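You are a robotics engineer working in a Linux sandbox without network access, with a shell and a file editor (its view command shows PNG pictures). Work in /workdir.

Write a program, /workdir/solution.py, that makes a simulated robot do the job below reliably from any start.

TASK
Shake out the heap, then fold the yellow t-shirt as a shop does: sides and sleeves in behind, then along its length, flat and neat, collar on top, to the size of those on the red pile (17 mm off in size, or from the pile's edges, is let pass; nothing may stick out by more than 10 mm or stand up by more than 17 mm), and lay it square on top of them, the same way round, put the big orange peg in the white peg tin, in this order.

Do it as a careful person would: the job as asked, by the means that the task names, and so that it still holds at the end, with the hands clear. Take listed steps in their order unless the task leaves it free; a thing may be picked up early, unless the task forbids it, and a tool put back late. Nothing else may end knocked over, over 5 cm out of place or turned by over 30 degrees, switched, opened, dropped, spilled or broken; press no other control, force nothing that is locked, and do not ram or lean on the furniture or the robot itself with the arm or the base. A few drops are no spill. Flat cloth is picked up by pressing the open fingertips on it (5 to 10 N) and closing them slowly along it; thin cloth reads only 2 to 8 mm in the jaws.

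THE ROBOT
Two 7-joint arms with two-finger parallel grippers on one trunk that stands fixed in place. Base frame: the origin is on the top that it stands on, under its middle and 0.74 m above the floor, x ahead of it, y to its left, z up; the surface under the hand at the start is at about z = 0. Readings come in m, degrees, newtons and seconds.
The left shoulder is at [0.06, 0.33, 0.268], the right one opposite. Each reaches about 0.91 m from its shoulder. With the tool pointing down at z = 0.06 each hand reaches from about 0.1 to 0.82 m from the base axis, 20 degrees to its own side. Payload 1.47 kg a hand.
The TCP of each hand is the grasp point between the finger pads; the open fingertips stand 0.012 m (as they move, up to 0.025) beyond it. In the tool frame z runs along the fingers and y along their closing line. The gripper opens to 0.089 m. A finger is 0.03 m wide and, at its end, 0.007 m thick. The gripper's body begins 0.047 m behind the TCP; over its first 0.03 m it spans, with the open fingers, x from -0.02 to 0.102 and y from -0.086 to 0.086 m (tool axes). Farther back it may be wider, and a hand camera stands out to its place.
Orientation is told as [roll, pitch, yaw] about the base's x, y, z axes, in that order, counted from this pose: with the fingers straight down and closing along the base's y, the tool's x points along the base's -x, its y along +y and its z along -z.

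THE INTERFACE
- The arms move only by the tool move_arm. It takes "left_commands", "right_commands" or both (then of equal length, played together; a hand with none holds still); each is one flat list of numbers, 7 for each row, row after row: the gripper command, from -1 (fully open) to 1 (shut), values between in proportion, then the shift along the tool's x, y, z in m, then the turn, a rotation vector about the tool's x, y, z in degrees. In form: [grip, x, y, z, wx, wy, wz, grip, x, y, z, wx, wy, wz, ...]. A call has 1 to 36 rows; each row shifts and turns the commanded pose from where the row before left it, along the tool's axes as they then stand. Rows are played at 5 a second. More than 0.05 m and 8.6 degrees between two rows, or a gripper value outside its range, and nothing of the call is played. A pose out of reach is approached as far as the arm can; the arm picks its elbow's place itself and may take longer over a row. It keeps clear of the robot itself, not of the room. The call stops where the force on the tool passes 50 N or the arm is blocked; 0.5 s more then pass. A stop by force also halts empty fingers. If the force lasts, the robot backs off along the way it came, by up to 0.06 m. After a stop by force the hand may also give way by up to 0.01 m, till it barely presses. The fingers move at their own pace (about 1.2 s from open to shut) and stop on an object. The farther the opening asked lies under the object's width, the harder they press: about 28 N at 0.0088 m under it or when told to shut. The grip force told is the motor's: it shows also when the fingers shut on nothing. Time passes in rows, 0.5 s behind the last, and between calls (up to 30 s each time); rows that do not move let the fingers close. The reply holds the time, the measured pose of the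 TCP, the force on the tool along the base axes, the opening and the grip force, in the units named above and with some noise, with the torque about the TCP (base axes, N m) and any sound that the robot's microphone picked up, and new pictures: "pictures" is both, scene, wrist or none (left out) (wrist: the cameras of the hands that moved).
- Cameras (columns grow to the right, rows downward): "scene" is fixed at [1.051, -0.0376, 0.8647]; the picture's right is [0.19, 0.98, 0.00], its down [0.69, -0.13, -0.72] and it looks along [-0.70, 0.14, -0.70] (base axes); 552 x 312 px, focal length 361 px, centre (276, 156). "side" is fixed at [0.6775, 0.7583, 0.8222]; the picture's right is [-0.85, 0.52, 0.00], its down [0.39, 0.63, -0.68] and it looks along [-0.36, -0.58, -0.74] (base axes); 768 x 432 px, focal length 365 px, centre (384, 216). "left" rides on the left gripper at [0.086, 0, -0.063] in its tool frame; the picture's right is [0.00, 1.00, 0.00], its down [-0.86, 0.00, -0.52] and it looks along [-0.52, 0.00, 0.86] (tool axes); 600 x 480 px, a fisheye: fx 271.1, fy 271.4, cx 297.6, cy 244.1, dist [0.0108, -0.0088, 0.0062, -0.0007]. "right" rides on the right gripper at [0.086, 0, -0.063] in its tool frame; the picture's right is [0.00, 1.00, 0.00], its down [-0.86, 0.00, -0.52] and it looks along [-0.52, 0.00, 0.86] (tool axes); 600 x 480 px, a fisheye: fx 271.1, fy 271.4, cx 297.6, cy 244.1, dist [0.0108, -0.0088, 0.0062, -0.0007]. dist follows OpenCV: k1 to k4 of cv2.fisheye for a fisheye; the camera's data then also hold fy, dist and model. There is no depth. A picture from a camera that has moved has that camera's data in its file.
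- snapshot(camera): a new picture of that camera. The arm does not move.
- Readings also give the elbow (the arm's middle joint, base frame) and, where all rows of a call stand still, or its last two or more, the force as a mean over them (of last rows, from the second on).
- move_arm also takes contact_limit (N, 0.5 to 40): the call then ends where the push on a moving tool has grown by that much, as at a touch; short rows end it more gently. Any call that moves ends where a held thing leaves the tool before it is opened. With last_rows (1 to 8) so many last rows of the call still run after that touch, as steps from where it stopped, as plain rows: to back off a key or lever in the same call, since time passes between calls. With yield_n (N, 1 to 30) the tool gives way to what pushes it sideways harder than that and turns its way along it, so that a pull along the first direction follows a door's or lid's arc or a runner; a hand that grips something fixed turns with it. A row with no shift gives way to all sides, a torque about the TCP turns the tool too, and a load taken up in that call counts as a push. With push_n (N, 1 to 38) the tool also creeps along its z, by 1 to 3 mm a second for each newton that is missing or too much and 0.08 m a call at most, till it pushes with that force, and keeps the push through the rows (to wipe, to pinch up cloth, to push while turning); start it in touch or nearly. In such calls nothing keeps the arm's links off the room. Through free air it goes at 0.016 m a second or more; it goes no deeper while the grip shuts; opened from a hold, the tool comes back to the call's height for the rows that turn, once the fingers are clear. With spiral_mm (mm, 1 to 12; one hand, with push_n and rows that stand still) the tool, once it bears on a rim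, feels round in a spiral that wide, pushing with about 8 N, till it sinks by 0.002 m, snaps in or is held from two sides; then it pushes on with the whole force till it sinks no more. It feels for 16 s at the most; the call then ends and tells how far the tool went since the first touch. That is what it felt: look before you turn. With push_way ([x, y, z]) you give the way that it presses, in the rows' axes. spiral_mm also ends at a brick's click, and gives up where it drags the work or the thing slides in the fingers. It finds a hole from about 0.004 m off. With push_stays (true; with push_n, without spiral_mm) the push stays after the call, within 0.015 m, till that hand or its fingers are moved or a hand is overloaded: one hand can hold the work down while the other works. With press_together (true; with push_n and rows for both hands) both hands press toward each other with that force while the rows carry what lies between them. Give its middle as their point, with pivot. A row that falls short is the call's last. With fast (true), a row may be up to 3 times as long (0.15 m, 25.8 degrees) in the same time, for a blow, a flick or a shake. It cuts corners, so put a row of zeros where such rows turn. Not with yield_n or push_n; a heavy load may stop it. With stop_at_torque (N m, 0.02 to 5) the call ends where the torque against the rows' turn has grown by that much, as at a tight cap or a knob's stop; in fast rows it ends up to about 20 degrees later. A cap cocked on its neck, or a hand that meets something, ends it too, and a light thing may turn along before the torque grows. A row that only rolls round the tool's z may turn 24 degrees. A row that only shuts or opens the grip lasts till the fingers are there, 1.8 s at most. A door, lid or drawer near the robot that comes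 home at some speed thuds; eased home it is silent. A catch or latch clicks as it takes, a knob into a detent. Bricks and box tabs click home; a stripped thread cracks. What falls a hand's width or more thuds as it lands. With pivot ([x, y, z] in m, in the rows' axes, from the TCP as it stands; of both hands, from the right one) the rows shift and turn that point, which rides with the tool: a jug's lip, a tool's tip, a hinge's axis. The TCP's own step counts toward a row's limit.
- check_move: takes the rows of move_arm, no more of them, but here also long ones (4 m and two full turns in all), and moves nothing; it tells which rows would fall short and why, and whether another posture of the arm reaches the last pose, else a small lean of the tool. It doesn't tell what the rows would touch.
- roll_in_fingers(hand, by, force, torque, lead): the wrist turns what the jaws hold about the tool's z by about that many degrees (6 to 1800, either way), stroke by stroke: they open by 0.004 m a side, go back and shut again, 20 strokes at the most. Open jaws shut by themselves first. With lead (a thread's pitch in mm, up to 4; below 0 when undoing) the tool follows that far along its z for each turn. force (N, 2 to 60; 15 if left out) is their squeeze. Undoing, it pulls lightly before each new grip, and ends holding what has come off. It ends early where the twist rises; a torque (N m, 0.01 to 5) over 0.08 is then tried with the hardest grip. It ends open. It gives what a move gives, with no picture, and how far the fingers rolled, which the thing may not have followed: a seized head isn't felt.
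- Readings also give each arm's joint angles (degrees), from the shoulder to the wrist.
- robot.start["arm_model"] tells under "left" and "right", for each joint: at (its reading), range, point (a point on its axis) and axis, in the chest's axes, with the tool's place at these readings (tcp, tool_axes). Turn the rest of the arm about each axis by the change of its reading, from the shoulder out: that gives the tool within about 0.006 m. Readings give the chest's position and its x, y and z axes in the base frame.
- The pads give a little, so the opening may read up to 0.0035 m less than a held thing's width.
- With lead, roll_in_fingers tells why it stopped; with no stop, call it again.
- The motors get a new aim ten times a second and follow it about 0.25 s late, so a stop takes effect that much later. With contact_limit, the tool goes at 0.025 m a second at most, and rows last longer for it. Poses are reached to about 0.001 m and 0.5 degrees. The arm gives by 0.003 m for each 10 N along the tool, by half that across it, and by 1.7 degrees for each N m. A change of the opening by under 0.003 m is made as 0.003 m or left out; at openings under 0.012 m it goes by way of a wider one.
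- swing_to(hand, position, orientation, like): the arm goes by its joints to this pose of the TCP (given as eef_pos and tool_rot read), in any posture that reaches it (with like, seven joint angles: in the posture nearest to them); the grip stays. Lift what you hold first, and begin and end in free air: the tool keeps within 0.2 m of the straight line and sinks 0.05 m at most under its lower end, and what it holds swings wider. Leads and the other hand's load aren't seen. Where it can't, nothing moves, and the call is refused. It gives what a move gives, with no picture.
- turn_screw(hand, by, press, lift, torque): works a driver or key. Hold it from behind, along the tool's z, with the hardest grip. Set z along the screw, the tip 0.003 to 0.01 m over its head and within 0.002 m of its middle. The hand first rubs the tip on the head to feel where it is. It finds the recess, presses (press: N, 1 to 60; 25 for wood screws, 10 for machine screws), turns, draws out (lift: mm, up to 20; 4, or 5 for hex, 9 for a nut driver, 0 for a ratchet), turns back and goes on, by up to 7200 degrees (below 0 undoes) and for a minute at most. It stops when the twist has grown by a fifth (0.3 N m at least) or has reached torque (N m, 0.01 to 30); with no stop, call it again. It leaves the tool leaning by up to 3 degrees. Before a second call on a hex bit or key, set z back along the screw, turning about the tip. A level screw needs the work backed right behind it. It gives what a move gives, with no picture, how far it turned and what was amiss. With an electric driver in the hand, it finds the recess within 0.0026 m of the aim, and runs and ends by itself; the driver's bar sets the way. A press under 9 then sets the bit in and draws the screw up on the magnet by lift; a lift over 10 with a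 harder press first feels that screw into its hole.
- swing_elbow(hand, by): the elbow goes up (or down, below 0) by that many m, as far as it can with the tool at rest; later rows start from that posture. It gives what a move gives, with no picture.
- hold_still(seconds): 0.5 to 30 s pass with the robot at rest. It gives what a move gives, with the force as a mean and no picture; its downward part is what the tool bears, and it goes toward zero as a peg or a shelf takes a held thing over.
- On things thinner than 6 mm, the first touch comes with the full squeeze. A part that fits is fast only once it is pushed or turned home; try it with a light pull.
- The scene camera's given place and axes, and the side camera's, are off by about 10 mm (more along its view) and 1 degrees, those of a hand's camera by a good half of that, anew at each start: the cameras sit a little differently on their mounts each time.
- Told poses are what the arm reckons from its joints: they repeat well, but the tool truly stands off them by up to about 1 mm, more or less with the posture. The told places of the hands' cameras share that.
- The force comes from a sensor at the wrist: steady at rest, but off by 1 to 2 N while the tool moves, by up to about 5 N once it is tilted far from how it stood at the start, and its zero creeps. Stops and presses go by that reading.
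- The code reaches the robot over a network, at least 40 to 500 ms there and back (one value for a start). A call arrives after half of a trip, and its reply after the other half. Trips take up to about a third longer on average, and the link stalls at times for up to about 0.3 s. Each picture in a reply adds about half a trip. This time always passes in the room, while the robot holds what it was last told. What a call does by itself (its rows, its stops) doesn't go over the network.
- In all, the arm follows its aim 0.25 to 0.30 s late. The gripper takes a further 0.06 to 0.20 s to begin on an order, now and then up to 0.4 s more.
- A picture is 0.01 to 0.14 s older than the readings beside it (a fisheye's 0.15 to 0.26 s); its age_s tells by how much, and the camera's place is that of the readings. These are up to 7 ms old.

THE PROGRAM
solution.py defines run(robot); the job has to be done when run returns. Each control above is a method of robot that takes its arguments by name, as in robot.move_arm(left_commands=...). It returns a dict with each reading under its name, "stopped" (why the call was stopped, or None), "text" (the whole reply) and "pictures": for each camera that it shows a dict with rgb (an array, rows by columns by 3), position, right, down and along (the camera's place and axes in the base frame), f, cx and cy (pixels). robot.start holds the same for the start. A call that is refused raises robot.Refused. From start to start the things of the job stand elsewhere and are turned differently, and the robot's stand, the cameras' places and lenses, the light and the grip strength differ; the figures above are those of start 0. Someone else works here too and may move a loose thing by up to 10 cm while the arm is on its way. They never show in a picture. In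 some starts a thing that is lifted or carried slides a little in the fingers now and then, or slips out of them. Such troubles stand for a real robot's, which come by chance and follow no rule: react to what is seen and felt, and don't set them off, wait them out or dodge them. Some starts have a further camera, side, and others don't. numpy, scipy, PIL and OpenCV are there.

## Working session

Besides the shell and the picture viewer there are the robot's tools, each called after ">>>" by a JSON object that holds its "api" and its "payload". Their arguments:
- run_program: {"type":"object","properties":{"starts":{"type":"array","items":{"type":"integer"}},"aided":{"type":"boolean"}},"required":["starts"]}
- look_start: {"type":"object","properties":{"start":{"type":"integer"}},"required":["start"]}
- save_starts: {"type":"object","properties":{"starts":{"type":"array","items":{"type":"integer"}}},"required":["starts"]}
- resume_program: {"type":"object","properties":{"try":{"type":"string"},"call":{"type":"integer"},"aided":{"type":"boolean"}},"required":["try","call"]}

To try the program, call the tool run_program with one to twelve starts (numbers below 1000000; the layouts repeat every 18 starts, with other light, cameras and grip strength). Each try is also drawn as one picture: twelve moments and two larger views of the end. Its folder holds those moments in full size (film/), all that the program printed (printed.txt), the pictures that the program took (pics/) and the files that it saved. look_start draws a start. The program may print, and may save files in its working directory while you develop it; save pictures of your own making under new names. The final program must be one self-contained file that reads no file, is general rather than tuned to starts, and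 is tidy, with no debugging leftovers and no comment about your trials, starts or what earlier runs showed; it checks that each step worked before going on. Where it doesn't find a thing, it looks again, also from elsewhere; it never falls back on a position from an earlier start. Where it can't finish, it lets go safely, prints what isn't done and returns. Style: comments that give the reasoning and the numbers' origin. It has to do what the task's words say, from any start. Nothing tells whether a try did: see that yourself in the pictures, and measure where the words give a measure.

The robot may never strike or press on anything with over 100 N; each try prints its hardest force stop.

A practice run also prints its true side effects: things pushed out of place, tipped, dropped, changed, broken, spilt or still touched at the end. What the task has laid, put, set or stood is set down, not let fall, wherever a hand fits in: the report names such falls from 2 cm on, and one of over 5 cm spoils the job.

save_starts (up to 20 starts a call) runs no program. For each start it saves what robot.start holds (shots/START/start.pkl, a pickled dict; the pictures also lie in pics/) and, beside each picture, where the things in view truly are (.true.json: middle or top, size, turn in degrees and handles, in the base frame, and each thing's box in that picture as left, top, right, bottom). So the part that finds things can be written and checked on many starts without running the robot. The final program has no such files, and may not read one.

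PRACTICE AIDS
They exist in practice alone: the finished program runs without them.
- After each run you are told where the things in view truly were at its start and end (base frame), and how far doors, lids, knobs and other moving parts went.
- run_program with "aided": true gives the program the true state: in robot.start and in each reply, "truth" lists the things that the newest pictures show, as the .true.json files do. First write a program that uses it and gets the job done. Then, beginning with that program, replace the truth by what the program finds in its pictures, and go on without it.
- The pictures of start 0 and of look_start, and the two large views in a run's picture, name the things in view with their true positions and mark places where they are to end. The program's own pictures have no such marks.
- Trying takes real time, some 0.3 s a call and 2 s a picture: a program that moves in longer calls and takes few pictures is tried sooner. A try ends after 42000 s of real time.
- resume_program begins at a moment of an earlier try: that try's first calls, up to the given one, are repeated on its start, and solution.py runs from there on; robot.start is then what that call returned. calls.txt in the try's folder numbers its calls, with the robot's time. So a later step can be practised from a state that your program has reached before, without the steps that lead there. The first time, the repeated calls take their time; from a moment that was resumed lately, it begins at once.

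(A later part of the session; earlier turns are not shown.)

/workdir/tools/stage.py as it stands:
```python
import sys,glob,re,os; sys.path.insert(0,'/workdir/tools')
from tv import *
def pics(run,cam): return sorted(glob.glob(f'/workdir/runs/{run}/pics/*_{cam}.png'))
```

```bash
cd /workdir && cat src/p2_vision.py
```

```text
# ---------------------------------------------------------------------------------------------------------
# Seeing. Pictures are redrawn as maps of a level plane. What lies at that height is at the same place in all
# of them and what stands above it is not, so the part that all maps agree on is a thing's outline there.
# ---------------------------------------------------------------------------------------------------------

CAMERA_AT = np.array([0.086, 0.0, -0.063])  # the hand camera's place and axes in the tool frame
CAMERA_AXES = np.array([[0, 1, 0], [-0.856, 0, -0.517], [-0.517, 0, 0.856]]).T


class Grid:
    """A map of the table around a centre, with +x up and +y to the left."""

    def __init__(self, centre, half, cell):
        self.cell, self.corner = cell, np.asarray(centre[:2], float) + half
        self.shape = tuple(int(2 * h / cell) for h in np.broadcast_to(half, 2))

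    def points(self, z):
        rows, columns = np.indices(self.shape, dtype=np.float32)
        x, y = self.corner[0] - self.cell * rows, self.corner[1] - self.cell * columns
        return np.stack([x, y, 0 * x + z], axis=-1).astype(np.float32)

    def places(self, pixels):
        return flat(self.corner - self.cell * np.asarray(pixels, float)[..., ::-1])

    def pixels(self, places):
        return ((self.corner - places[..., :2]) / self.cell)[..., ::-1]


class View:
    """A hand camera's picture; `mount` is the shift and the turn by which the camera sits off its told place."""

    def __init__(self, picture, opening, mount):
        self.picture, self.opening = picture, opening
        told = np.array([picture["right"], picture["down"], picture["along"]], float).T
        self.at = np.array(picture["position"], float) + told @ mount[:3]
        self.axes = told @ Rotation.from_rotvec(mount[3:]).as_matrix()
        # Usable is the lens's circle above the gripper's body, less the two fingers and their links.
        self.clear = np.zeros(picture["rgb"].shape[:2], np.uint8)
        cv2.circle(self.clear, (int(picture["cx"]), int(picture["cy"])), 285, 1, -1)
        self.clear[405:] = 0
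        end = TIP + 0.006 - tip_rise(opening)
        finger = ((-0.008, end), (0.014, end), (-0.008, -0.035), (0.04, -0.035), (0.06, -0.06))
        for side in SIDES:
            box = np.array([(x, side * (opening / 2 + y), z) for x in (-0.022, 0.022) for y, z in finger])
            shape = self.lens((box - CAMERA_AT) @ CAMERA_AXES).astype(np.int32)
            cv2.fillConvexPoly(self.clear, cv2.convexHull(shape), 0)

    def lens(self, rays):
        """OpenCV's fisheye model; rays more than 80 degrees off the axis go outside the picture."""
        picture, k = self.picture, self.picture["dist"]
        radius = np.hypot(rays[..., 0], rays[..., 1]) + 1e-9
        angle = np.arctan2(radius, rays[..., 2])
        bent = angle * np.polyval([k[3], k[2], k[1], k[0], 1], angle ** 2)
        scale = np.where(angle < 1.4, bent, 10) / radius
        return np.stack([picture["cx"] + picture["f"] * rays[..., 0] * scale,
                         picture["cy"] + picture["fy"] * rays[..., 1] * scale], axis=-1).astype(np.float32)

    def onto(self, grid, z):
        """The map of the plane at height z, and where it is seen no flatter than about 25 degrees."""
        rays = grid.points(z) - self.at.astype(np.float32)
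        pixels = self.lens(rays @ self.axes.astype(np.float32))
        seen = cv2.remap(self.clear, pixels, None, cv2.INTER_NEAREST) > 0
        seen &= np.linalg.norm(rays, axis=-1) < 2.3 * (self.at[2] - z)
        return cv2.remap(self.picture["rgb"], pixels, None, cv2.INTER_LINEAR), seen


def hsv(rgb):
    """Hue in degrees, saturation and value from 0 to 1, after the picture's grain is smoothed away."""
    return cv2.split(cv2.cvtColor(cv2.GaussianBlur(rgb, (0, 0), 0.7).astype(np.float32) / 255, cv2.COLOR_RGB2HSV))


# The hues' limits lie between neighbours: pile 0 to 11, peg 12 to 30, shirt 37 to 49, table 87 to 159.
def yellow(hue, saturation, value):
    """Sunlight bleaches the shirt and clips its red; the table's shadows beside it take on a dark olive."""
    return ((hue > 33) & (hue < np.where(value > 0.95, 64, 56)) & (value > 0.18)
            & (saturation > np.interp(value, [0.6, 0.9, 1.0], [0.45, 0.24, 0.14])))


def green(hue, saturation, _):
    return (hue > 70) & (hue < 170) & (saturation > 0.04)


def red(hue, saturation, value):
    return ((hue < 15) | (hue > 335)) & (saturation > 0.3) & (value > 0.18)


def orange(hue, saturation, value):
    return (hue > 8) & (hue < 36) & (saturation > 0.38) & (value > 0.18)


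def pale(hue, saturation, _):
    return (saturation < 0.12) | ((saturation < 0.33) & (hue < 80))


def neither_shirt_nor_table(hue, saturation, value):
    return ((hue < 28) | (hue > 172)) & (saturation > 0.4) & (value > 0.18)


def morph(mask, operation, radius):
    kernel = cv2.getStructuringElement(cv2.MORPH_ELLIPSE, (2 * radius + 1, 2 * radius + 1))
    return cv2.morphologyEx(mask.astype(np.uint8), operation, kernel) > 0


def agreement(views, grid, z, colour):
    """For each cell, the share of the views that show it in this colour, among those that see it."""
    votes, voters = np.zeros(grid.shape), np.zeros(grid.shape)
    for view in views:
        rgb, seen = view.onto(grid, z)
        votes += colour(*hsv(rgb)) & seen
        voters += seen
    return votes / np.maximum(voters, 1)


def camera_mount(views, centre):
    """How a camera sits on its mount: the correction at which the table's grain matches in all its views.

    The told place is some 5 mm and 0.5 degrees off, which would cost up to 10 mm on the table. This is a
    Gauss-Newton fit from coarse to fine, on maps freed of shading, held near the told place by a weak prior.
    """
    grid = Grid(centre, np.array([0.30, 0.36]), 0.002)
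    prior = 20 * np.diag([0.006 ** -2] * 3 + [0.01 ** -2] * 3)
    mount = np.zeros(6)
    for blur, stride in ((4, 3), (4, 3), (2.5, 2), (1.5, 2), (1, 1)):
        maps = []
        for view in (View(told.picture, told.opening, mount) for told in views):
            rgb, seen = view.onto(grid, 0.0)
            seen &= morph(morph(green(*hsv(rgb)), cv2.MORPH_CLOSE, 3), cv2.MORPH_ERODE, 3)
            weight = seen.astype(np.float32)

            def smooth(image, sigma):
                return (cv2.GaussianBlur(image * weight, (0, 0), sigma)
                        / (cv2.GaussianBlur(weight, (0, 0), sigma) + 1e-6))

            grain = np.log(rgb[..., 1].astype(np.float32) + 12)
            grain = smooth(grain, blur) - smooth(grain, 2.5 * blur)
            grain /= np.sqrt(smooth(grain ** 2, 5 * blur) + 1e-4)
            some = np.s_[::stride, ::stride]
            dx, dy = (-slope[some] / grid.cell for slope in np.gradient(grain))
            rays = grid.points(0.0)[some] - view.at
            normal = np.stack([dx, dy, -(dx * rays[..., 0] + dy * rays[..., 1]) / rays[..., 2]], axis=-1)
            effect = np.concatenate([normal @ view.axes, np.cross(rays, normal) @ view.axes], axis=-1)
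            maps.append((grain[some], morph(seen, cv2.MORPH_ERODE, int(blur) + 1)[some], effect))
        pairs = [(a, b, a[1] & b[1]) for i, a in enumerate(maps) for b in maps[:i]]
        effects = np.concatenate([a[2][both] - b[2][both] for a, b, both in pairs])
        errors = np.concatenate([a[0][both] - b[0][both] for a, b, both in pairs])
        weighted = effects.T / (1 + (errors / 0.8) ** 2)
        mount = mount + np.linalg.solve(weighted @ effects + prior, 1.5 * weighted @ errors - prior @ mount)
    return mount


def polyline(corners, spacing):
    """Evenly spaced points along the straight pieces between the corners."""
    corners = np.asarray(corners, float)
    length = np.r_[0, np.cumsum(np.linalg.norm(np.diff(corners, axis=0), axis=1))]
    steps = np.linspace(0, length[-1], max(2, round(length[-1] / spacing) + 1))
    return np.column_stack([np.interp(steps, length, values) for values in corners.T])


class Outline:
    """The edge of a patch on a map, as points 2 mm apart that run anticlockwise."""

    SPACING = 0.002

    def __init__(self, contour, grid):
        points = grid.places(contour[:, 0])
        points = ndimage.gaussian_filter1d(points, 1.5, axis=0, mode="wrap")
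        points = polyline(np.vstack([points, points[:1]]), self.SPACING)[:-1]
        slices = np.cross(points, np.roll(points, -1, axis=0))[:, 2] / 2
        self.centre = slices @ (points + np.roll(points, -1, axis=0)) / 3 / slices.sum()
        self.area = abs(slices.sum())
        self.points = points if slices.sum() > 0 else points[::-1]
        self.normals = unit(np.cross(np.roll(self.points, -3, axis=0) - np.roll(self.points, 3, axis=0), UP))
        self.tree = cKDTree(self.points)

    def distance(self, places):
        return self.tree.query(places)[0]

    def corners(self, leg=0.03):
        """The outward corners as (place, inward direction, turn), judged over legs of this length."""
        k = round(leg / self.SPACING)
        before = unit(self.points - np.roll(self.points, k, axis=0))
        after = unit(np.roll(self.points, -k, axis=0) - self.points)
        turn = wrap(azimuth(after) - azimuth(before))
        peaks = (turn > 45) & (turn == ndimage.maximum_filter1d(turn, 2 * k + 1, mode="wrap"))
        return [(self.points[i], unit(after[i] - before[i]), turn[i]) for i in np.flatnonzero(peaks)]

    def farthest_corner(self, way):
        """The corner that lies farthest along `way`; a right angle counts for 2 cm more than a blunt one."""
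        corners = self.corners() or [(p, unit(self.centre - p), 45) for p in self.points]
        return max(corners, key=lambda corner: corner[0] @ way + 0.02 * min(corner[2], 90) / 45)[:2]

    def box(self):
        """The smallest rectangle round it, as its centre, its long axis, its length and its width."""
        corners = flat(cv2.boxPoints(cv2.minAreaRect(self.points[:, :2].astype(np.float32))))
        short, long = sorted([corners[1] - corners[0], corners[2] - corners[1]], key=np.linalg.norm)
        return corners.mean(axis=0), unit(long), np.linalg.norm(long), np.linalg.norm(short)

    def fit(self, model, frame):
        """Slides a frame till the model's (u, v) points lie on the outline; returns it and their misses."""
        for _ in range(15):
            places = frame.place(*model.T)
            miss, nearest = self.tree.query(places)
            normals, pivot = self.normals[nearest], places.mean(axis=0)
            effects = np.column_stack([normals[:, :2], np.cross(places - pivot, normals)[:, 2]])
            weighted = effects.T / (1 + (miss / 0.005) ** 2)
            errors = np.sum((self.points[nearest] - places) * normals, axis=1)
            change = np.linalg.solve(weighted @ effects + np.diag([0.1, 0.1, 0.001]), weighted @ errors)
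            turn = Rotation.from_rotvec(UP * change[2])
            frame = Frame(pivot + turn.apply(frame.origin - pivot) + flat(change), turn.apply(frame.down))
        return frame, self.distance(frame.place(*model.T))


def outlines(mask, grid, least_area):
    """The patches of a mask, largest first."""
    contours, _ = cv2.findContours(mask.astype(np.uint8), cv2.RETR_EXTERNAL, cv2.CHAIN_APPROX_NONE)
    found = [Outline(c, grid) for c in contours if cv2.contourArea(c) * grid.cell ** 2 > least_area]
    return sorted(found, key=lambda outline: -outline.area)


class Frame:
    """A shirt's own measures: v runs from the collar's points down its length, u across it."""

    def __init__(self, origin, down):
        self.origin, self.down = flat(origin), unit(flat(down))
        self.across = np.cross(self.down, UP)

    def place(self, u, v):
        return self.origin + np.multiply.outer(u, self.across) + np.multiply.outer(v, self.down)

    def measures(self, places):
        return (places - self.origin) @ self.across, (places - self.origin) @ self.down


class Table:
    """The top's outline: the hull of the green planks, which also spans their sunlit and covered parts."""

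    def __init__(self, views):
        grid = Grid([0.4, 0.0], np.array([0.55, 1.1]), 0.004)
        planks = morph(agreement(views, grid, 0.0, green) > 0.6, cv2.MORPH_CLOSE, 3)
        found = outlines(morph(planks, cv2.MORPH_OPEN, 2), grid, 0.2)
        if not found:
            raise Setback("the table is not in sight")
        self.corners = flat(cv2.boxPoints(cv2.minAreaRect(found[0].points[:, :2].astype(np.float32))))
        self.far_edge = np.sort(self.corners[:, 0])[2]

    def patches(self, views, grid, z, colour, least_area, share=0.85, beyond=0.0):
        """The outlines of one colour at height z, leaving out the floor and the wood past the table's edge."""
        top = np.zeros(grid.shape, np.uint8)
        corners = self.corners + np.sign(self.corners - self.corners.mean(axis=0)) * beyond
        cv2.fillConvexPoly(top, grid.pixels(corners).round().astype(np.int32), 1)
        mask = (agreement(views, grid, z, colour) > share) & (top > 0)
        return outlines(morph(morph(mask, cv2.MORPH_CLOSE, 2), cv2.MORPH_OPEN, 2), grid, least_area)


# The t-shirt as it lies flat: its length, the width of its hem, and its top edge from shoulder to shoulder.
SHIRT_LENGTH, HEM_WIDTH = 0.385, 0.33
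SHOULDERS = polyline([(-0.135, 0.047), (-0.051, 0), (-0.028, 0.011), (0, 0.014),
                      (0.028, 0.011), (0.051, 0), (0.135, 0.047)], 0.005)
PILE_TOP = 0.042  # two folded shirts of 21 mm
TIN_RADIUS, TIN_HEIGHT = 0.045, 0.06
PEG_LENGTH, PEG_HEIGHT = 0.068, 0.016


def find_hem(outline):
    """The hem's corners, left one first, and the way up the shirt; None if no edge passes for the hem.

    No other edge of the shirt is a third of a metre long with a straight side square to it at both ends.
    """
    best, least = None, 0.016
    corners = [corner[0] for corner in outline.corners()]
    for a in corners:
        for b in corners:
            inward = np.cross(UP, unit(b - a))
            if not 0.75 < np.linalg.norm(b - a) / HEM_WIDTH < 1.12 or (outline.centre - a) @ inward < 0.06:
                continue
            edges = ((a, b), (a, a + 0.12 * inward), (b, b + 0.12 * inward))
            miss = max(outline.distance(polyline(edge, 0.005)).mean() for edge in edges)
            if miss < least:
                best, least = (np.array(sorted([a, b], key=lambda p: -p[1])), inward), miss
    return best


def find_flat_shirt(outline, hem):
    """The shirt's frame if it lies flat: collar and shoulders whole, square to the hem and at full length."""
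    corners, inward = hem
    middle = corners.mean(axis=0)
    top, miss = outline.fit(SHOULDERS, Frame(middle + inward * SHIRT_LENGTH, -inward))
    shirt = Frame(top.origin, middle - top.origin)
    skew = max(abs(wrap(azimuth(way) - azimuth(shirt.down))) for way in (top.down, -inward))
    whole = (abs(np.linalg.norm(middle - top.origin) - SHIRT_LENGTH) < 0.02
             and np.linalg.norm(corners[0] - corners[1]) > HEM_WIDTH - 0.03)
    return shirt if whole and skew < 7 and miss.mean() < 0.004 and miss.max() < 0.015 else None


class Packet:
    """A folded shirt: its frame with the origin amid the collar end, its size and its middle."""

    def __init__(self, outline, down=None):
        centre, axis, length, _ = outline.box()
        if down is None:
            collar = SHOULDERS[np.abs(SHOULDERS[:, 0]) < 0.075]
            down = min((axis, -axis), key=lambda way: outline.fit(
                collar, Frame(centre - way * length / 2, way))[1].mean())
        if abs(axis @ down) < 0.7:
            axis = np.cross(axis, UP)
        frame = Frame(centre, axis * np.sign(axis @ down))
        # The two long sides give a finer direction than the box, which any one bump tilts.
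        for _ in range(2):
            u, v = frame.measures(outline.points)
            sides = [(side * u > 0.04) & (np.abs(v - 0.01) < 0.07) for side in SIDES]
            if min(side.sum() for side in sides) < 5:
                raise Setback("what should be a folded shirt has no straight sides")
            slope, middle = np.mean([np.polyfit(v[side], u[side], 1) for side in sides], axis=0)
            frame = Frame(frame.place(middle, 0), frame.down + slope * frame.across)
        u, v = frame.measures(outline.points)
        self.outline, self.frame = outline, Frame(frame.place(0, v.min()), frame.down)
        self.width = np.median(u[sides[0]]) - np.median(u[sides[1]])
        end = v[(v > 0) & (np.abs(u) < 0.07)]
        self.length = np.median(end) - v.min()
        self.centre = self.frame.place(0, self.length / 2)
        self.sticks_out = max(np.abs(u).max() - self.width / 2, v.max() - np.median(end))


def find_tin(views, grid, table):
    """The tin's middle, where a pale disc ends in a bright rim at the tin's height; None if there is none."""
    reach = int((TIN_RADIUS + 0.012) / grid.cell)
    radius = np.hypot(*np.mgrid[-reach:reach + 1, -reach:reach + 1]) * grid.cell - TIN_RADIUS

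    def mean_over(image, low, high):
        ring = ((radius > low) & (radius <= high)).astype(np.float32)
        return cv2.filter2D(image.astype(np.float32), -1, ring / ring.sum())

    rim, voters = np.zeros(grid.shape), np.zeros(grid.shape)
    for view in views:
        rgb, seen = view.onto(grid, TIN_HEIGHT)
        # White differs most from the green planks in red.
        brightness = np.log(rgb[..., 0] + 20.0)
        whole = mean_over(seen, -1, 0.006) > 0.97
        rim += whole * (mean_over(brightness, -0.004, 0) - mean_over(brightness, 0.001, 0.006))
        voters += whole
    disc = mean_over(agreement(views, grid, TIN_HEIGHT, pale), -1, -0.002)
    # The arms' own feet, which are white and round too, stand behind x = 0.15.
    points = grid.points(0.0)
    on_table = ((points[..., :2] > table.corners.min(axis=0)[:2] + 0.03)
                & (points[..., :2] < table.corners.max(axis=0)[:2] - 0.03)).all(axis=-1) & (points[..., 0] > 0.17)
    score = rim / np.maximum(voters, 1) * (disc > 0.6) * on_table
    best = np.unravel_index(score.argmax(), grid.shape)
    return grid.places(best[::-1]) if score[best] > 0.15 else None


def find_peg(views, grid, table):
    """The peg's middle and long axis; None if nothing orange has its size."""
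    for outline in table.patches(views, grid, PEG_HEIGHT * 0.75, orange, 0.0003, share=0.6, beyond=-0.008):
        centre, axis, length, width = outline.box()
        if abs(length - PEG_LENGTH) < 0.02 and 0.009 < width < 0.034:
            return centre, axis
    return None
```

```bash
cd /workdir && cat src/p3_job.py
```

```text
# ---------------------------------------------------------------------------------------------------------
# The job.
# ---------------------------------------------------------------------------------------------------------

LEFTWARD = np.array([0.0, 1.0, 0.0])
PAIR = column(SIDES) * LEFTWARD  # from a point midway between the hands to the left one and to the right one
STRIP_YAW = 0
FOLD_LEAN = 0
LENGTH_FOLD = "hem"
CARRY_INSIDE = 0.04


class Job:
    def __init__(self, robot):
        self.arms = Arms(robot)
        self.mount = {hand: np.zeros(6) for hand in BOTH}
        self.table = None
        self.lane = 0.0  # the y of the free strip of table on which the shirt is worked
        self.last_seen = {}

    # ----- looking -----

    def look(self, move):
        """Plays a move and takes a picture with each of its hands; two still rows let the pictures catch up."""
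        pictures = move.wait(2).play(pictures="wrist")["pictures"]
        return [View(pictures.get(hand) or self.arms.call("snapshot", camera=hand)["pictures"][hand],
                     self.arms.opening(hand), self.mount[hand]) for hand in move.hands]

    def survey(self):
        """Turns both cameras round above the table, to calibrate them and to see where things are."""
        # Yaw, lean toward the camera's side, and place of the left hand; the right one mirrors it.
        tour = ((140, 10, (0.36, 0.28, 0.275)), (90, 20, (0.36, 0.29, 0.275)), (0, 20, (0.33, 0.28, 0.275)),
                (-80, 10, (0.36, 0.28, 0.215)), (45, 15, (0.41, 0.20, 0.18)))
        views = []
        for yaw, lean, place in tour:
            places, yaws = np.array(place) * [[1, 1, 1], [1, -1, 1]], SIDES * yaw
            if not views:
                for k in (1, 0):
                    self.arms.swing(BOTH[k], places[k], yaws[k], lean * heading(yaws[k]))
            views.append(self.look(self.arms.move(*BOTH).to(places, yaws, lean * heading(yaws), OPEN)))
        self.take_stock(views)

    def take_stock(self, pairs):
        views = []
        for hand, own in zip(BOTH, zip(*pairs)):
            self.mount[hand] = camera_mount(own, [0.38, 0.22 * SIDE[hand]])
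            views += [View(view.picture, view.opening, self.mount[hand]) for view in own]
        self.table = Table(views)
        grid = Grid([0.4, 0.0], np.array([0.4, 0.9]), 0.002)
        for name, colour, z in (("shirt", yellow, 0.02), ("pile", red, PILE_TOP)):
            for outline in self.table.patches(views, grid, z, colour, 0.008, share=0.6)[:1]:
                self.last_seen[name] = outline.centre
        peg, tin = find_peg(views, grid, self.table), find_tin(views, grid, self.table)
        others = [o.points for o in self.table.patches(views, grid, 0.02, neither_shirt_nor_table, 0.002, 0.7, -0.01)]
        if peg is not None:
            self.last_seen["peg"] = peg[0]
            others.append(peg[0] + 0.02 * PAIR)
        if tin is not None:
            self.last_seen["tin"] = tin
            others.append(tin + TIN_RADIUS * PAIR)
        # The shirt needs 0.24 m to either side. Both hands reach best in the middle, so the lane keeps near it.
        taken = np.concatenate(others + [self.table.corners])
        taken = taken[(taken[:, 0] > 0.15)][:, 1]
        lanes = np.arange(-0.2, 0.2, 0.005)
        room = np.abs(taken - lanes[:, None]).min(axis=1)
        self.lane = lanes[np.argmax(np.minimum(room, 0.245) - 0.1 * np.abs(lanes))]

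    def alone(self, hand):
        """A move for one hand, after the other has gone out of the way."""
        other = BOTH[hand == "left"]
        side = SIDE[other]
        aside = np.array([0.36, side * max(side * self.lane + 0.33, 0.3), 0.26])
        move = self.arms.move(other)
        if np.linalg.norm(move.tip - aside) > 0.03:
            move.to(aside, 90 * side, 0 * UP, OPEN).play()
        return self.arms.move(hand)

    def views_of(self, spot):
        """Two views from above a spot: by both hands over the lane, else one after the other by the nearer hand."""
        spot = np.array([np.clip(spot[0], 0.24, self.table.far_edge - 0.17), spot[1], 0.26])
        if abs(spot[1] - self.lane) < 0.13:
            return self.look(self.arms.move(*BOTH).to(spot + 0.13 * PAIR, 90 * SIDES, 12 * PAIR, OPEN))
        hand = BOTH[int(spot[1] < self.lane)]
        outward = SIDE[hand] * LEFTWARD
        move = self.alone(hand)
        # The camera looks 31 degrees inward from the fingers, so this lean has it look nearly straight down.
        return (self.look(move.to(spot - 0.02 * outward, 90 * SIDE[hand], 22 * outward, OPEN))
                + self.look(move.to(spot - 0.09 * outward + [0.03, 0, -0.04], lean=30 * outward)))

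    def search(self, name, find):
        """Finds a thing where it was last seen, or else anywhere on the table, and measures it from right above.

        `find` takes the views and a map round their spot, and gives the thing's place and its measures, or None.
        """
        sweep = [np.array([x, y, 0.0]) for y in (0.5, 0.25, 0.0, -0.25, -0.5) for x in (0.3, 0.5)]
        for spot in [self.last_seen.get(name, sweep[4])] + sweep:
            for _ in range(3):
                found = find(self.views_of(spot), Grid(spot, np.array([0.36, 0.42]), 0.0015))
                if found is None:
                    break
                self.last_seen[name] = found[0]
                if np.linalg.norm(flat(found[0] - spot)) < 0.13:
                    return found[1]
                spot = found[0]
        raise Setback(f"the {name} is not in sight")

    def find_patch(self, name, colour, z):
        def find(views, grid):
            found = self.table.patches(views, grid, z, colour, 0.008, beyond=-0.004 if colour is yellow else 0.01)
            return (found[0].centre, found[0]) if found else None
        return self.search(name, find)

    def find_shirt(self, z=0.004):
        return self.find_patch("shirt", yellow, z)

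    # ----- handling -----

    def yaw_for(self, hand, place, closing, liked):
        """A yaw at which the fingers close about along `closing`, with the camera short of the table's far edge."""
        exact = wrap(azimuth(closing) + 90, 180) + np.array([-180, 0, 180])
        yaws = within_turn(hand, place, exact)
        too_far = place[0] + 0.12 * heading(yaws)[:, 0] > self.table.far_edge
        return yaws[np.argmin(np.abs(yaws - exact) + 0.1 * np.abs(yaws - liked) + 100 * too_far)]

    def take(self, move, edges, inward, liked, **options):
        """Pinches the edges, lifts them a little and makes sure that they came along."""
        edges, inward = np.broadcast_arrays(np.atleast_2d(edges), inward)
        yaws = [self.yaw_for(*one) for one in zip(move.hands, edges, inward, np.resize(liked, len(edges)))]
        move.pinch(edges, inward, yaws, **options).by(UP * 0.006).play()
        return move.check_hold()

    def let_go(self):
        """Sets down in the lane what is held, opens and lifts the hands."""
        holding = [hand for hand in BOTH if self.arms.gap[hand] < 0.02 and self.arms.opening(hand) > 0.001]
        if holding:
            move = self.arms.move(*holding)
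            if move.tip[:, 2].max() > 0.04:
                shift = flat(np.array([0.38, self.lane, 0]) - move.tip.mean(axis=0))
                move.by(shift + UP * max(0, 0.15 - move.tip[:, 2].min())).to(flat(move.tip) + UP * 0.06).play()
                move.to(flat(move.tip) + UP * 0.003).play(contact_limit=4)
        move = self.arms.move(*BOTH)
        move.to(gap=np.maximum(move.poses[0][:, 6], 0.035))
        move.to(flat(move.tip) + UP * np.maximum(move.tip[:, 2:], 0.18)).play()

    # ----- shaking out -----

    def pull_taut(self, move, x, z, most):
        """Lifts what both hands hold and parts them till it pulls; returns half of the span that just holds it."""
        half = np.linalg.norm(move.tip[0] - move.tip[1]) / 2
        middle = np.array([x, self.lane, z])
        if half < most - 0.012:
            move.to(middle + (half - 0.003) * PAIR).play()
            move.to(middle + most * PAIR, step=0.005).play(contact_limit=2)
            # The stop comes a quarter of a second late, which is 6 mm for each hand.
            half = np.linalg.norm(move.check_hold().tip[0] - move.tip[1]) / 2 - 0.006
        move.to(middle + half * PAIR)
        return half

    def shake(self, outline, way):
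        """Lifts the shirt by one corner, shakes it, and lays it across the lane with its lowest part at the right."""
        corner, inward = outline.farthest_corner(way)
        move = self.take(self.alone("left"), corner, inward, 0, inside=0.035, above=0.15)
        start = self.lane - 0.2
        move.by([-0.03, 0, 0.24]).to([0.42, self.lane + 0.08, 0.53], STRIP_YAW).play()
        for _ in range(2):
            move.by([0, -0.04, -0.07], step=0.09).wait().by([0, 0.04, 0.07], step=0.09).wait()
        move.play(fast=True)
        move.to([0.40, start, 0.52]).wait(2).to([0.40, start + 0.03, 0.42])
        move.to([0.41, start + 0.25, 0.195]).to([0.42, start + 0.43, 0.085]).play()
        self.last_seen["shirt"] = np.array([0.4, self.lane, 0])
        move.check_hold()

    def take_other_end(self, way):
        """The right hand takes the corner that hung lowest: the other sleeve, or the hem's corner on that side."""
        move = self.arms.move("right")
        spot = np.array([0.40, self.lane - 0.2, 0.19])
        views = self.look(move.to(spot, -90, -15 * LEFTWARD, OPEN))
        found = self.table.patches(views, Grid(spot, 0.3, 0.0015), 0.005, yellow, 0.004)
        if not found:
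            raise Setback("the shirt's end is not in sight")
        self.take(move, *found[0].farthest_corner(way), -20, inside=0.03)

    def lay_by_ends(self):
        """Stretches the shirt between the hands and drags it onto the table, so the hem trails toward the robot."""
        move = self.arms.move(*BOTH)
        move.by(UP * 0.03).to(move.tip.mean(axis=0) * [1, 1, 0] + UP * 0.15 + (move.tip - move.tip.mean(axis=0))
                              * [1, 1, 0], [STRIP_YAW, -STRIP_YAW])
        half = self.pull_taut(move, 0.28, 0.33, 0.23)
        for x, z in ((0.24, 0.31), (0.26, 0.24), (0.46, 0.045), (0.52, 0.012)):
            move.to(np.array([x, self.lane, z]) + half * PAIR)
        move.wait().release(PAIR).play()

    def lay_by_hem(self, corners, inward):
        """Hangs the shirt by its hem, so that the collar falls open, and lays it down with the collar farthest."""
        edges = corners - 0.018 * column(SIDES) * unit(corners[0] - corners[1])
        move = self.take(self.arms.move(*BOTH), edges, inward, 90 * SIDES)
        hang = SHIRT_LENGTH - 0.024
        collar = min(0.585, self.table.far_edge - 0.015)
        half = np.linalg.norm(edges[0] - edges[1]) / 2
        move.to(np.array([0.40, self.lane, 0.19]) + half * PAIR, 90 * SIDES)
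        # Touching down 4 cm too far out has the whole shirt dragged by that much, which draws it smooth.
        half = self.pull_taut(move, collar + 0.04, hang + 0.05, HEM_WIDTH / 2 - 0.012)
        move.wait(2)
        for x, z in ((collar + 0.035, hang), (collar - hang + 0.075, 0.04)):
            move.to(np.array([x, self.lane, z]) + half * PAIR)
        move.to(np.array([collar - hang, self.lane, 0.006]) + half * PAIR, step=0.03)
        move.wait().release(heading(180)).play()
        self.last_seen["shirt"] = np.array([collar - 0.19, self.lane, 0])

    def spread(self):
        """Shakes the shirt out till it lies flat on its front, collar farthest; returns its frame and outline."""
        by_hem = shakes = 0
        just_shaken = False
        for _ in range(16):
            try:
                outline = self.find_shirt()
                hem = find_hem(outline)
                shirt = hem and find_flat_shirt(outline, hem)
                if shirt and by_hem:
                    return shirt, outline
                if hem and by_hem < 3:
                    by_hem += 1
                    self.lay_by_hem(*hem)
                elif just_shaken and np.ptp(outline.points[:, 0]) > 0.21:
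                    # It lies spread between a sleeve and the hem; the other sleeve is the near corner at the right.
                    just_shaken = False
                    ends = [outline.farthest_corner(heading(angle)) for angle in (70, -140)]
                    self.take(self.arms.move(*BOTH), *map(np.array, zip(*ends)), 0, inside=0.03)
                    self.lay_by_ends()
                else:
                    in_lane = abs(outline.centre[1] - self.lane) < 0.2
                    self.shake(outline, heading(70 if in_lane else -72))
                    by_hem, shakes = 0, shakes + 1
                    self.take_other_end(heading(-105 if shakes % 2 else -75))
                    self.lay_by_ends()
                    just_shaken = True
            except Setback as setback:
                print(f"Trying again, since {setback}.")
                self.let_go()
        raise Setback("the shirt would not lie flat")

    # ----- folding -----

    def fold_side(self, shirt, outline, side, line):
        """Folds one side and its sleeve onto the back, so that the fold's outer edge comes to lie at u = line."""
        u, v = shirt.measures(outline.points)
        hem_v = np.max(v[np.abs(side * u - 0.13) < 0.01])
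        hem = shirt.place(side * np.max(side * u[np.abs(v - hem_v + 0.02) < 0.008]), hem_v - 0.018)
        sleeve = outline.points[np.argmax(np.where((v > 0.09) & (v < 0.17), side * u - 0.2 * v, -1))]
        # The hand of that side takes the hem; the other one reaches past it to the sleeve.
        edges = np.array([hem, sleeve] if side > 0 else [sleeve, hem])
        inward = -side * shirt.across
        move = self.arms.move(*BOTH)
        ready = edges + UP * 0.14
        ready[int(side > 0), 1] = self.lane - side * 0.08
        self.take(move.to(ready, 0, 0 * UP), edges, inward, 0, inside=0.026)
        # The bend takes up 8 mm more cloth than a sharp crease would.
        u, v = shirt.measures(move.tip)
        move.fold_over(shirt.place(2 * line + side * 0.008 - u, v) + UP * 0.012, FOLD_LEAN).release(inward).play()

    def fold_length(self, shirt, outline, middle, length):
        u, v = shirt.measures(outline.points)
        across = middle + 0.062 * SIDES * np.sign(shirt.across[1])
        move = self.arms.move(*BOTH)
        if LENGTH_FOLD == "hem":
            edges = shirt.place(across, np.array([np.max(v[np.abs(u - a) < 0.012]) for a in across]))
            self.take(move, edges, -shirt.down, 90 * SIDES, floor=0.001)
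            u, v = shirt.measures(move.tip)
            move.fold_over(shirt.place(u, 2 * length + 0.016 - v) + UP * 0.022, FOLD_LEAN)
            move.release(-shirt.down).play()
            self.last_seen["shirt"] = shirt.place(middle, length / 2)
            return shirt.down
        across = middle + 0.072 * SIDES * np.sign(shirt.across[1])
        edges = shirt.place(across, np.array([np.min(v[np.abs(u - a) < 0.005]) for a in across]))
        self.take(move, edges, shirt.down, 90 * SIDES, inside=0.036, floor=0.001)
        u, v = shirt.measures(move.tip)
        move.fold_over(shirt.place(u, 2 * (length - 0.016) + 0.016 - v) + UP * 0.016, FOLD_LEAN / 2)
        move.release(shirt.down, 0.04).play()
        self.last_seen["shirt"] = shirt.place(middle, 1.5 * length)
        return -shirt.down

    def fold(self, shirt, outline, pile):
        width, length = pile.width + 0.01, pile.length + 0.01
        self.fold_side(shirt, outline, 1, width / 2)
        outline = self.find_shirt(0.006)
        u, v = shirt.measures(outline.points)
        first = np.median(u[(u > 0) & (v > 0.06) & (v < 0.34)])
        self.fold_side(shirt, outline, -1, first - width)
        outline = self.find_shirt(0.006)
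        u, v = shirt.measures(outline.points)
        body = (v > 0.06) & (v < 0.34)
        middle = (np.median(u[body & (u > 0)]) + np.median(u[body & (u < 0)])) / 2
        down = self.fold_length(shirt, outline, middle, length + v.min())
        return Packet(self.find_shirt(0.012), down)

    # ----- stacking -----

    def find_pile(self):
        return Packet(self.find_patch("pile", red, PILE_TOP - 0.005))

    def stack(self, packet):
        """Hangs the packet by the middle of its fold, turns it half round and lays it on the pile, collar first."""
        pile = self.find_pile()
        move = self.alone("left")
        edge, inward = packet.frame.place(0, packet.length), -packet.frame.down
        move.to(edge + UP * 0.18, -90, 0 * UP)
        self.take(move, edge, inward, -90, inside=CARRY_INSIDE, floor=0.003)
        turn = 180 + wrap(azimuth(pile.frame.down) - azimuth(inward), 180)
        hang = packet.length - CARRY_INSIDE / 2
        start, yaw = flat(move.tip), move.yaw + turn
        move.to(start + inward * 0.03 + UP * 0.06).to(start + inward * 0.15 + UP * (hang - 0.02))
        move.to(start + inward * 0.16 + UP * (hang + 0.08)).play()
        end = pile.frame.place(0, pile.length - CARRY_INSIDE + 0.008) + UP * PILE_TOP
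        ahead = -pile.frame.down
        move.to(end + ahead * (hang + 0.03) + UP * (hang + 0.04), yaw).wait(2).play()
        move.check_hold().to(end + ahead * (hang + 0.02) + UP * hang)
        move.to(end + ahead * 0.06 + UP * 0.04, step=0.035).to(end + UP * 0.012, step=0.02)
        move.wait().release(-ahead, CARRY_INSIDE).play()
        self.last_seen["shirt"] = pile.centre
        return pile, Packet(self.find_shirt(PILE_TOP + 0.012), pile.frame.down)

    # ----- the peg -----

    def find_peg(self):
        def find(views, grid):
            peg = find_peg(views, grid, self.table)
            return peg and (peg[0], peg)
        return self.search("peg", find)

    def find_tin(self):
        def find(views, grid):
            tin = find_tin(views, grid, self.table)
            return None if tin is None else (tin, tin)
        return self.search("tin", find)

    def put_peg_away(self):
        tin = self.find_tin()
        peg, axis = self.find_peg()
        hand = BOTH[int(tin[1] < 0)]
        move = self.alone(hand)
        yaw = self.yaw_for(hand, peg, np.cross(axis, UP), 0)
        views = self.look(move.to(peg + UP * 0.11, yaw, 0 * UP, 0.045))
        peg, axis = find_peg(views, Grid(peg, 0.2, 0.001), self.table)
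        move.to(peg + UP * 0.035, self.yaw_for(hand, peg, np.cross(axis, UP), yaw)).to(peg + UP * 0.003, rows=2)
        move.wait().to(gap=0.008).wait().by(UP * 0.12).play()
        views = self.look(move.to(tin + UP * 0.12))
        tin = find_tin(views, Grid(tin, 0.2, 0.001), self.table)
        move.to(tin + UP * 0.065).play()
        move.to(tin + UP * 0.006).play(contact_limit=4)
        self.look(move.to(gap=0.028).by(UP * 0.12))


def run(robot):
    job = Job(robot)
    job.survey()
    pile = job.find_pile()
    job.stack(job.fold(*job.spread(), pile))
    job.put_peg_away()
```

```bash
cd /workdir && cat src/dev.py tools/build.sh exp/dry.py tools/mock2.py
```

```text
# ===== development only =====
import sys, os, re, time, contextlib, traceback, pickle
np.set_printoptions(precision=3, suppress=True, linewidth=220)
_m = re.search(r'start(\d+)', os.getcwd()); START = int(_m.group(1)) if _m else -1
_call = Arms.call; _N = [0]; _TRUTH = {}; _K = [0]
def call(self, control, **k):
    t = time.time(); c = self.reading.get('clock', 0); _N[0] += 1
    L = _call(self, control, **k); R = self.reading
    who = [f.name for f in traceback.extract_stack() if f.name not in ('call', 'play', 'look', '<module>', 'run', 'main', 'w')][-2:]
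    print('#%d %s %s t=%.1f (+%.1f) real %.0f' % (_N[0], control[:5], '/'.join(who), R['clock'], R['clock'] - c, time.time() - t), L['stopped'] or '')
    for h in BOTH:
        if h + '_commands' in k or k.get('hand') == h:
            p = self.pose(h); print('     ', h[0], p[:3], 'yaw %.0f lean' % p[3], p[4:6].round(), 'F', R[h + '_ft_force'], 'o', R[h + '_opening'], 'q', np.round(R[h + '_joint angles']).astype(int).tolist())
    for l in L['text'].split('\n'):
        if not re.match(r'(clock|left_|right_|chest|(left|right) joints allow)', l) and l.strip(): print('      >', l[:300])
    T = L.get('truth', []) if k.get('pictures', 'none') != 'none' else []
    if isinstance(T, dict): T = T.get('things', T)
    for t in T:
        if t['name'] == 'yellow t-shirt': print('      Y corners', t['corners'], 'own', t['own_corners'], 'neck', t['neck'], 'top', t['top_z'], 'open', t['lies_open']); break
    return L
Arms.call = call
def keep(tag, views, grid, z, outline=None):
    _K[0] += 1
    pickle.dump(dict(tag=tag, n=_N[0], z=z, views=[(dict(v.picture, rgb=cv2.imencode('.jpg', v.picture['rgb'], [1, 96])[1]), v.opening, v.at, v.axes) for v in views],
                     centre=grid.corner - grid.cell * np.array(grid.shape) / 2, outline=None if outline is None else outline.points), open('k%02d_%s.pkl' % (_K[0], tag), 'wb'))
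_patches = Table.patches
def patches(self, views, grid, z, colour, *a, **k):
    r = _patches(self, views, grid, z, colour, *a, **k)
    if len(views) <= 4:
        who = [f.name for f in traceback.extract_stack() if f.name in dir(Job) and f.name not in ('search', 'find_patch', 'find_shirt')]
        keep(who[-1] if who else 'x', views, grid, z, r[0] if r else None); print('   KEEP', _K[0], who[-1:], r and (r[0].centre[:2], round(r[0].area, 4)))
    return r
Table.patches = patches
_pk = Packet.__init__
def pk(self, *a, **k):
    _pk(self, *a, **k); print('   PACKET', self.centre[:2], 'collar az %.1f  %.3f x %.3f out %.3f' % (azimuth(-self.frame.down), self.width, self.length, self.sticks_out))
Packet.__init__ = pk
_ts = Job.take_stock
def ts(self, pairs):
    _ts(self, pairs); print('   STOCK lane %.3f xe %.3f' % (self.lane, self.table.far_edge), self.last_seen); pickle.dump((self.table.corners, self.mount, self.lane), open('stock.pkl', 'wb'))
Job.take_stock = ts
main = run
def run(robot):
    t0 = time.time()
    with open('log.txt', 'w', buffering=1) as f, contextlib.redirect_stdout(f):
        try: main(robot)
        except Exception: traceback.print_exc(file=f); print(traceback.format_exc()[-200:], file=sys.stderr)
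    print('real', int(time.time() - t0), 'calls', _N[0])
#!/bin/sh
# build.sh [dev suffix]: job.py from the parts; solution.py = job.py (+ dev suffix)
cd /workdir; cat src/p1_motion.py src/p2_vision.py src/p3_job.py > job.py
if [ -n "$1" ]; then cat job.py src/dev.py $1 > solution.py; fi
def poly(frame, half):
    P = np.array(half + [(-u, v) for u, v in half[::-1]]); P = frame.place(*P.T); g = Grid(P.mean(0), 0.4, 0.0015)
    m = np.zeros(g.shape, np.uint8); cv2.fillPoly(m, [g.pixels(P).round().astype(np.int32)], 1); return outlines(m, g, 0.001)[0]
FULL = [(0, .014), (.051, 0), (.155, .058), (.24, .128), (.187, .203), (.158, .183), (.165, .385)]
STRIP = [(0, .014), (.051, 0), (.093, .024), (.093, .385)]
PACK = [(0, .014), (.051, 0), (.093, .024), (.093, .225)]
Move.check_hold = lambda self: self
def attempt(name, f, *a):
    print('==', name)
    try: return f(*a)
    except Setback as s: print('FAIL', name, s); print('FAIL', name, str(s)[:80], file=sys.stderr); a_job[0].let_go()
a_job = []
def main(robot):
    global LENGTH_FOLD
    j = Job(robot); a_job[:] = [j]; j.survey(); pile = j.find_pile(); lane = j.lane
    look = lambda: j.arms.move(*BOTH).to(np.array([0.39, lane, 0.26]) + 0.13 * PAIR, 90 * SIDES, 12 * PAIR, OPEN).play()
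    look(); attempt('hem', j.lay_by_hem, np.array([[0.26, lane + 0.163, 0], [0.26, lane - 0.163, 0]]), heading(0)); look()
    sh = Frame([min(0.585, j.table.far_edge - 0.015), lane, 0], heading(180))
    for side in (1, -1): attempt('side%d' % side, j.fold_side, sh, poly(sh, FULL), side, side * 0.093); look()
    LENGTH_FOLD = 'collar'; attempt('collar', j.fold_length, sh, poly(sh, STRIP), 0, 0.225); look()
    LENGTH_FOLD = 'hem'; attempt('length', j.fold_length, sh, poly(sh, STRIP), 0, 0.225); look()
    j.find_shirt = lambda z: poly(pile.frame, PACK)
    attempt('stack', j.stack, Packet(poly(sh, PACK), sh.down))
    attempt('peg', j.put_peg_away)
"""kinematic mock for job.py with exp/dry.py"""
import sys,io,contextlib; sys.path.insert(0,'/workdir/tools'); sys.path.insert(0,'/workdir')
from mock import *
import types
G_={}; exec(open('/workdir/job.py').read()+'\nimport sys\n'+open('/workdir/exp/dry.py').read(),G_); J=types.SimpleNamespace(**G_)
Mock.hold_still=lambda s,seconds:s.out(1)
for n in range(18):
    T=lay(n); heap=np.array(T['yellow t-shirt']['centre']); peg=np.array(T['big orange peg']['centre']); P=T['folded red t-shirt']
    def survey(j):
        for k,h in enumerate(J.BOTH): j.arms.swing(h,np.array([0.36,0.28*J.SIDES[k],0.275]),140*J.SIDES[k],10*J.heading(140*J.SIDES[k]))
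        j.table=types.SimpleNamespace(far_edge=round((heap[0]+0.12-0.03)/0.05)*0.05+0.03); j.lane=np.clip(0,peg[1]+0.265,P['centre'][1]-0.36)
        print(n,'lane %.2f xe %.2f'%(j.lane,j.table.far_edge),file=sys.stderr)
        j.views_of(heap); c=heap+[0.06,-0.11,0]; c[2]=0
        j.shake(types.SimpleNamespace(farthest_corner=lambda w:(c,J.heading(85))),None)
        m=j.arms.move('right').to([0.40,j.lane-0.2,0.19],-90,-15*J.LEFTWARD); j.take(m,np.array([0.38,j.lane-0.14,0]),J.heading(70),-20); j.lay_by_ends()
    J.Job.survey=survey; J.Job.look=lambda j,m:(m.wait(2).play(),[])[1]
    def find_pile(j):
        j.views_of(np.array(P['centre'])); d=-J.heading(P['yaw']+90); return J.Packet(J.poly(J.Frame(np.array(P['centre'])-d*0.11,d),J.PACK))
    J.Job.find_pile=find_pile; J.Job.put_peg_away=lambda j:j.views_of(peg)
    m=Mock(n)
    with contextlib.redirect_stdout(io.StringIO()): J.main(m)
    print('   clock',round(m.st['clock']),'calls',m.n,file=sys.stderr)
```

```bash
cd /workdir && cat tools/mock.py tools/data.py tools/layouts.py tools/montage.py; ls runs; python3 tools/layouts.py; python3 - <<'E'
import pickle
s=pickle.load(open('shots/0/start.pkl','rb'))
import pprint; pprint.pprint(s['arm_model']['left'],width=200)
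E
```

```text
"""kinematic mock: checks row limits and rough reach"""
import sys,pickle,json,os,numpy as np
sys.path.insert(0,'/workdir'); sys.path.insert(0,'/workdir/tools')
from base import *; from layouts import lay
class Mock:
    class Refused(Exception): pass
    def __init__(s,n,hook=None):
        s.start=pickle.load(open(f'/workdir/shots/{n%18}/start.pkl','rb')); s.T=lay(n%18); s.hook=hook
        s.T.setdefault('teal swim shorts',{'name':'teal swim shorts','centre':[0.595,-0.5,0]})
        s.st={k:v for k,v in s.start.items() if k!='arm_model'}; s.start['truth']=s.truth(); s.n=0; s.j={}
        s.kin={h:Kin(s.start['arm_model'][h],np.array(s.start['chest position'])) for h in HANDS}
        s.q={h:np.radians(s.start[h+'_joint angles']) for h in HANDS}
    def truth(s): return [t for k,t in s.T.items() if not k.endswith('_low')]
    def out(s,dt):
        s.n+=1
        if s.hook: s.hook(s)
        s.st['clock']+=dt; return {**s.st,'text':'','stopped':None,'truth':s.truth()}
    def swing_to(s,hand,position,orientation,like):
        s.st[hand+'_eef_pos']=position; s.st[hand+'_tool_rot']=orientation; s.q[hand]=np.radians(like); s.j[hand]=like[6]; assert abs(like[6]-wrist_turn(hand,position,rpy(*orientation)))<30,(like,wrist_turn(hand,position,rpy(*orientation))); return s.out(5)
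    def move_arm(s,left_commands=None,right_commands=None,fast=False,**k):
        for h,c in (('left',left_commands),('right',right_commands)):
            if c is None: continue
            c=np.array(c).reshape(-1,7); assert 1<=len(c)<=36
            p=np.array(s.st[h+'_eef_pos'],float); R=rpy(*s.st[h+'_tool_rot']); worst=0
            for r in c:
                m=3 if fast else 1
                assert np.linalg.norm(r[1:4])<=0.05*m+1e-9 and np.linalg.norm(r[4:])<=8.6*m+1e-9 and abs(r[0])<=1,r
                p=p+R@r[1:4]; R=R@Rot.from_rotvec(r[4:],degrees=True).as_matrix()
                e=stretch(h,p,R); j=wrist_turn(h,p,R); s.j[h]+=(j-s.j[h]+180)%360-180
                bad=max(e-0.643,0.105-e,(abs(s.j[h])-170)/1000)
                if bad>worst: worst=bad; wp=p,round(e,3),round(s.j[h])
            if worst: print('MOCK call',s.n+1,h,*wp,file=sys.stderr)
            s.st[h+'_eef_pos']=p.round(4).tolist(); s.st[h+'_tool_rot']=to_rpy(R).round(2).tolist(); s.st[h+'_joint angles']=np.degrees(s.q[h]).tolist()
        return s.out(len(left_commands or right_commands)/7*0.2+1)
import sys,time,pickle; sys.path.insert(0,'/workdir/tools'); sys.path.insert(0,'/workdir')
from stage import *; from vis import *; from layouts import lay
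np.set_printoptions(precision=3,suppress=True,linewidth=200)
S11=[0,18,36,4,22,40,1,19,3,21,8,26]
def mount(run,h):
    f=f'/workdir/runs/{run}/mount_{h}.npy'
    if not os.path.exists(f):
        np.save(f,calibrate([View(loadcam(p)) for p in pics(run,h)[1:6]],[0.38,0.22 if h=='left' else -0.22]))
    return np.load(f)
def view(run,h,k,o=0.089): return View(loadcam(pics(run,h)[k]),o,mount(run,h))
def marks(im,g,step=0.1):
    im=np.ascontiguousarray(im)
    for x in np.arange(-1,1.5,step):
        for y in np.arange(-1.5,1.5,step):
            c=g.cr([x,y]).round().astype(int)
            if 0<=c[0]<im.shape[1] and 0<=c[1]<im.shape[0]:
                cv2.circle(im,tuple(map(int,c)),1,(255,0,255),-1)
                if c[0]*g.res<step: cv2.putText(im,f'{x:.1f}',(0,int(c[1])+4),0,0.35,(255,255,255),1)
                if c[1]*g.res<step: cv2.putText(im,f'{y:.1f}',(int(c[0])-10,im.shape[0]-3),0,0.35,(255,255,255),1)
    return im
import json,glob,numpy as np
def layout(s):
    T={}
    for f in sorted(glob.glob(f'/workdir/shots/{s}/pics/*.true.json')):
        for t in json.load(open(f))['things']:
            k=t['name']+('_top' if 'top' in t else '')
            if k=='folded red t-shirt' and t['centre'][2]<0.02: k+='_low'
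            T[k]=t
    return T
def lay(s):
    T={}
    for k in (s+36,s+18,s):
        T.update(layout(k))
    return T
import sys, cv2, numpy as np
def montage(files, out, cols=3, scale=1.0, labels=None):
    ims=[cv2.imread(f) if isinstance(f,str) else f for f in files]
    h=max(i.shape[0] for i in ims); w=max(i.shape[1] for i in ims)
    h=int(h*scale); w=int(w*scale)
    rows=(len(ims)+cols-1)//cols
    M=np.zeros((rows*h,cols*w,3),np.uint8)
    for k,i in enumerate(ims):
        if scale!=1: i=cv2.resize(i,None,fx=scale,fy=scale,interpolation=cv2.INTER_AREA if scale<1 else cv2.INTER_CUBIC)
        i=i[:h,:w].copy()
        lab=labels[k] if labels else (files[k].split('/')[-1] if isinstance(files[k],str) else str(k))
        cv2.putText(i,lab,(3,14),cv2.FONT_HERSHEY_SIMPLEX,0.45,(0,0,0),3);cv2.putText(i,lab,(3,14),cv2.FONT_HERSHEY_SIMPLEX,0.45,(255,255,255),1)
        M[(k//cols)*h:(k//cols)*h+i.shape[0],(k%cols)*w:(k%cols)*w+i.shape[1]]=i
    cv2.imwrite(out,M)
if __name__=='__main__':
    montage(sys.argv[4:],sys.argv[1],int(sys.argv[2]),float(sys.argv[3]))
002_start1
003_start0
004_start13
004_start5
004_start7
004_start9
005_start0
005_start1
005_start13
005_start15
005_start2
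005_start3
005_start4
005_start5
005_start6
005_start7
005_start8
005_start9
007_start0
008_start1
009_start0
010_start3
011_start0
011_start1
011_start18
011_start19
011_start21
011_start22
011_start26
011_start3
011_start36
011_start4
011_start40
011_start8
012_start10
012_start11
012_start12
012_start14
012_start17
012_start2
012_start5
012_start6
{'at': [64.88, -46.91, -36.62, 128.22, -25.83, 92.18, -143.12],
 'axis': [[0.0, 0.0, -1.0], [0.9054, 0.4245, 0.0], [0.31, -0.6612, -0.6832], [0.5537, 0.7097, -0.4356], [-0.799, 0.6002, -0.0378], [0.6006, 0.7995, -0.0003], [0.0004, 0.0001, 1.0]],
 'point': [[0.06, 0.33, 0.0], [0.06, 0.33, 0.0], [-0.0308, 0.5237, 0.2002], [0.0097, 0.511, 0.231], [0.3016, 0.334, 0.3136], [0.3016, 0.334, 0.3136], [0.3623, 0.2883, 0.2166]],
 'range': [[-175.0, 175.0], [-116.0, 118.0], [-175.0, 175.0], [-3.0, 181.0], [-175.0, 175.0], [-95.0, 178.0], [-175.0, 175.0]],
 'slides': [False, False, False, False, False, False, False],
 'tcp': [0.3622, 0.2883, 0.0668],
 'tool_axes': [[-1.0, 0.0006, 0.0004], [0.0006, 1.0, -0.0001], [-0.0004, -0.0001, -1.0]]}
```

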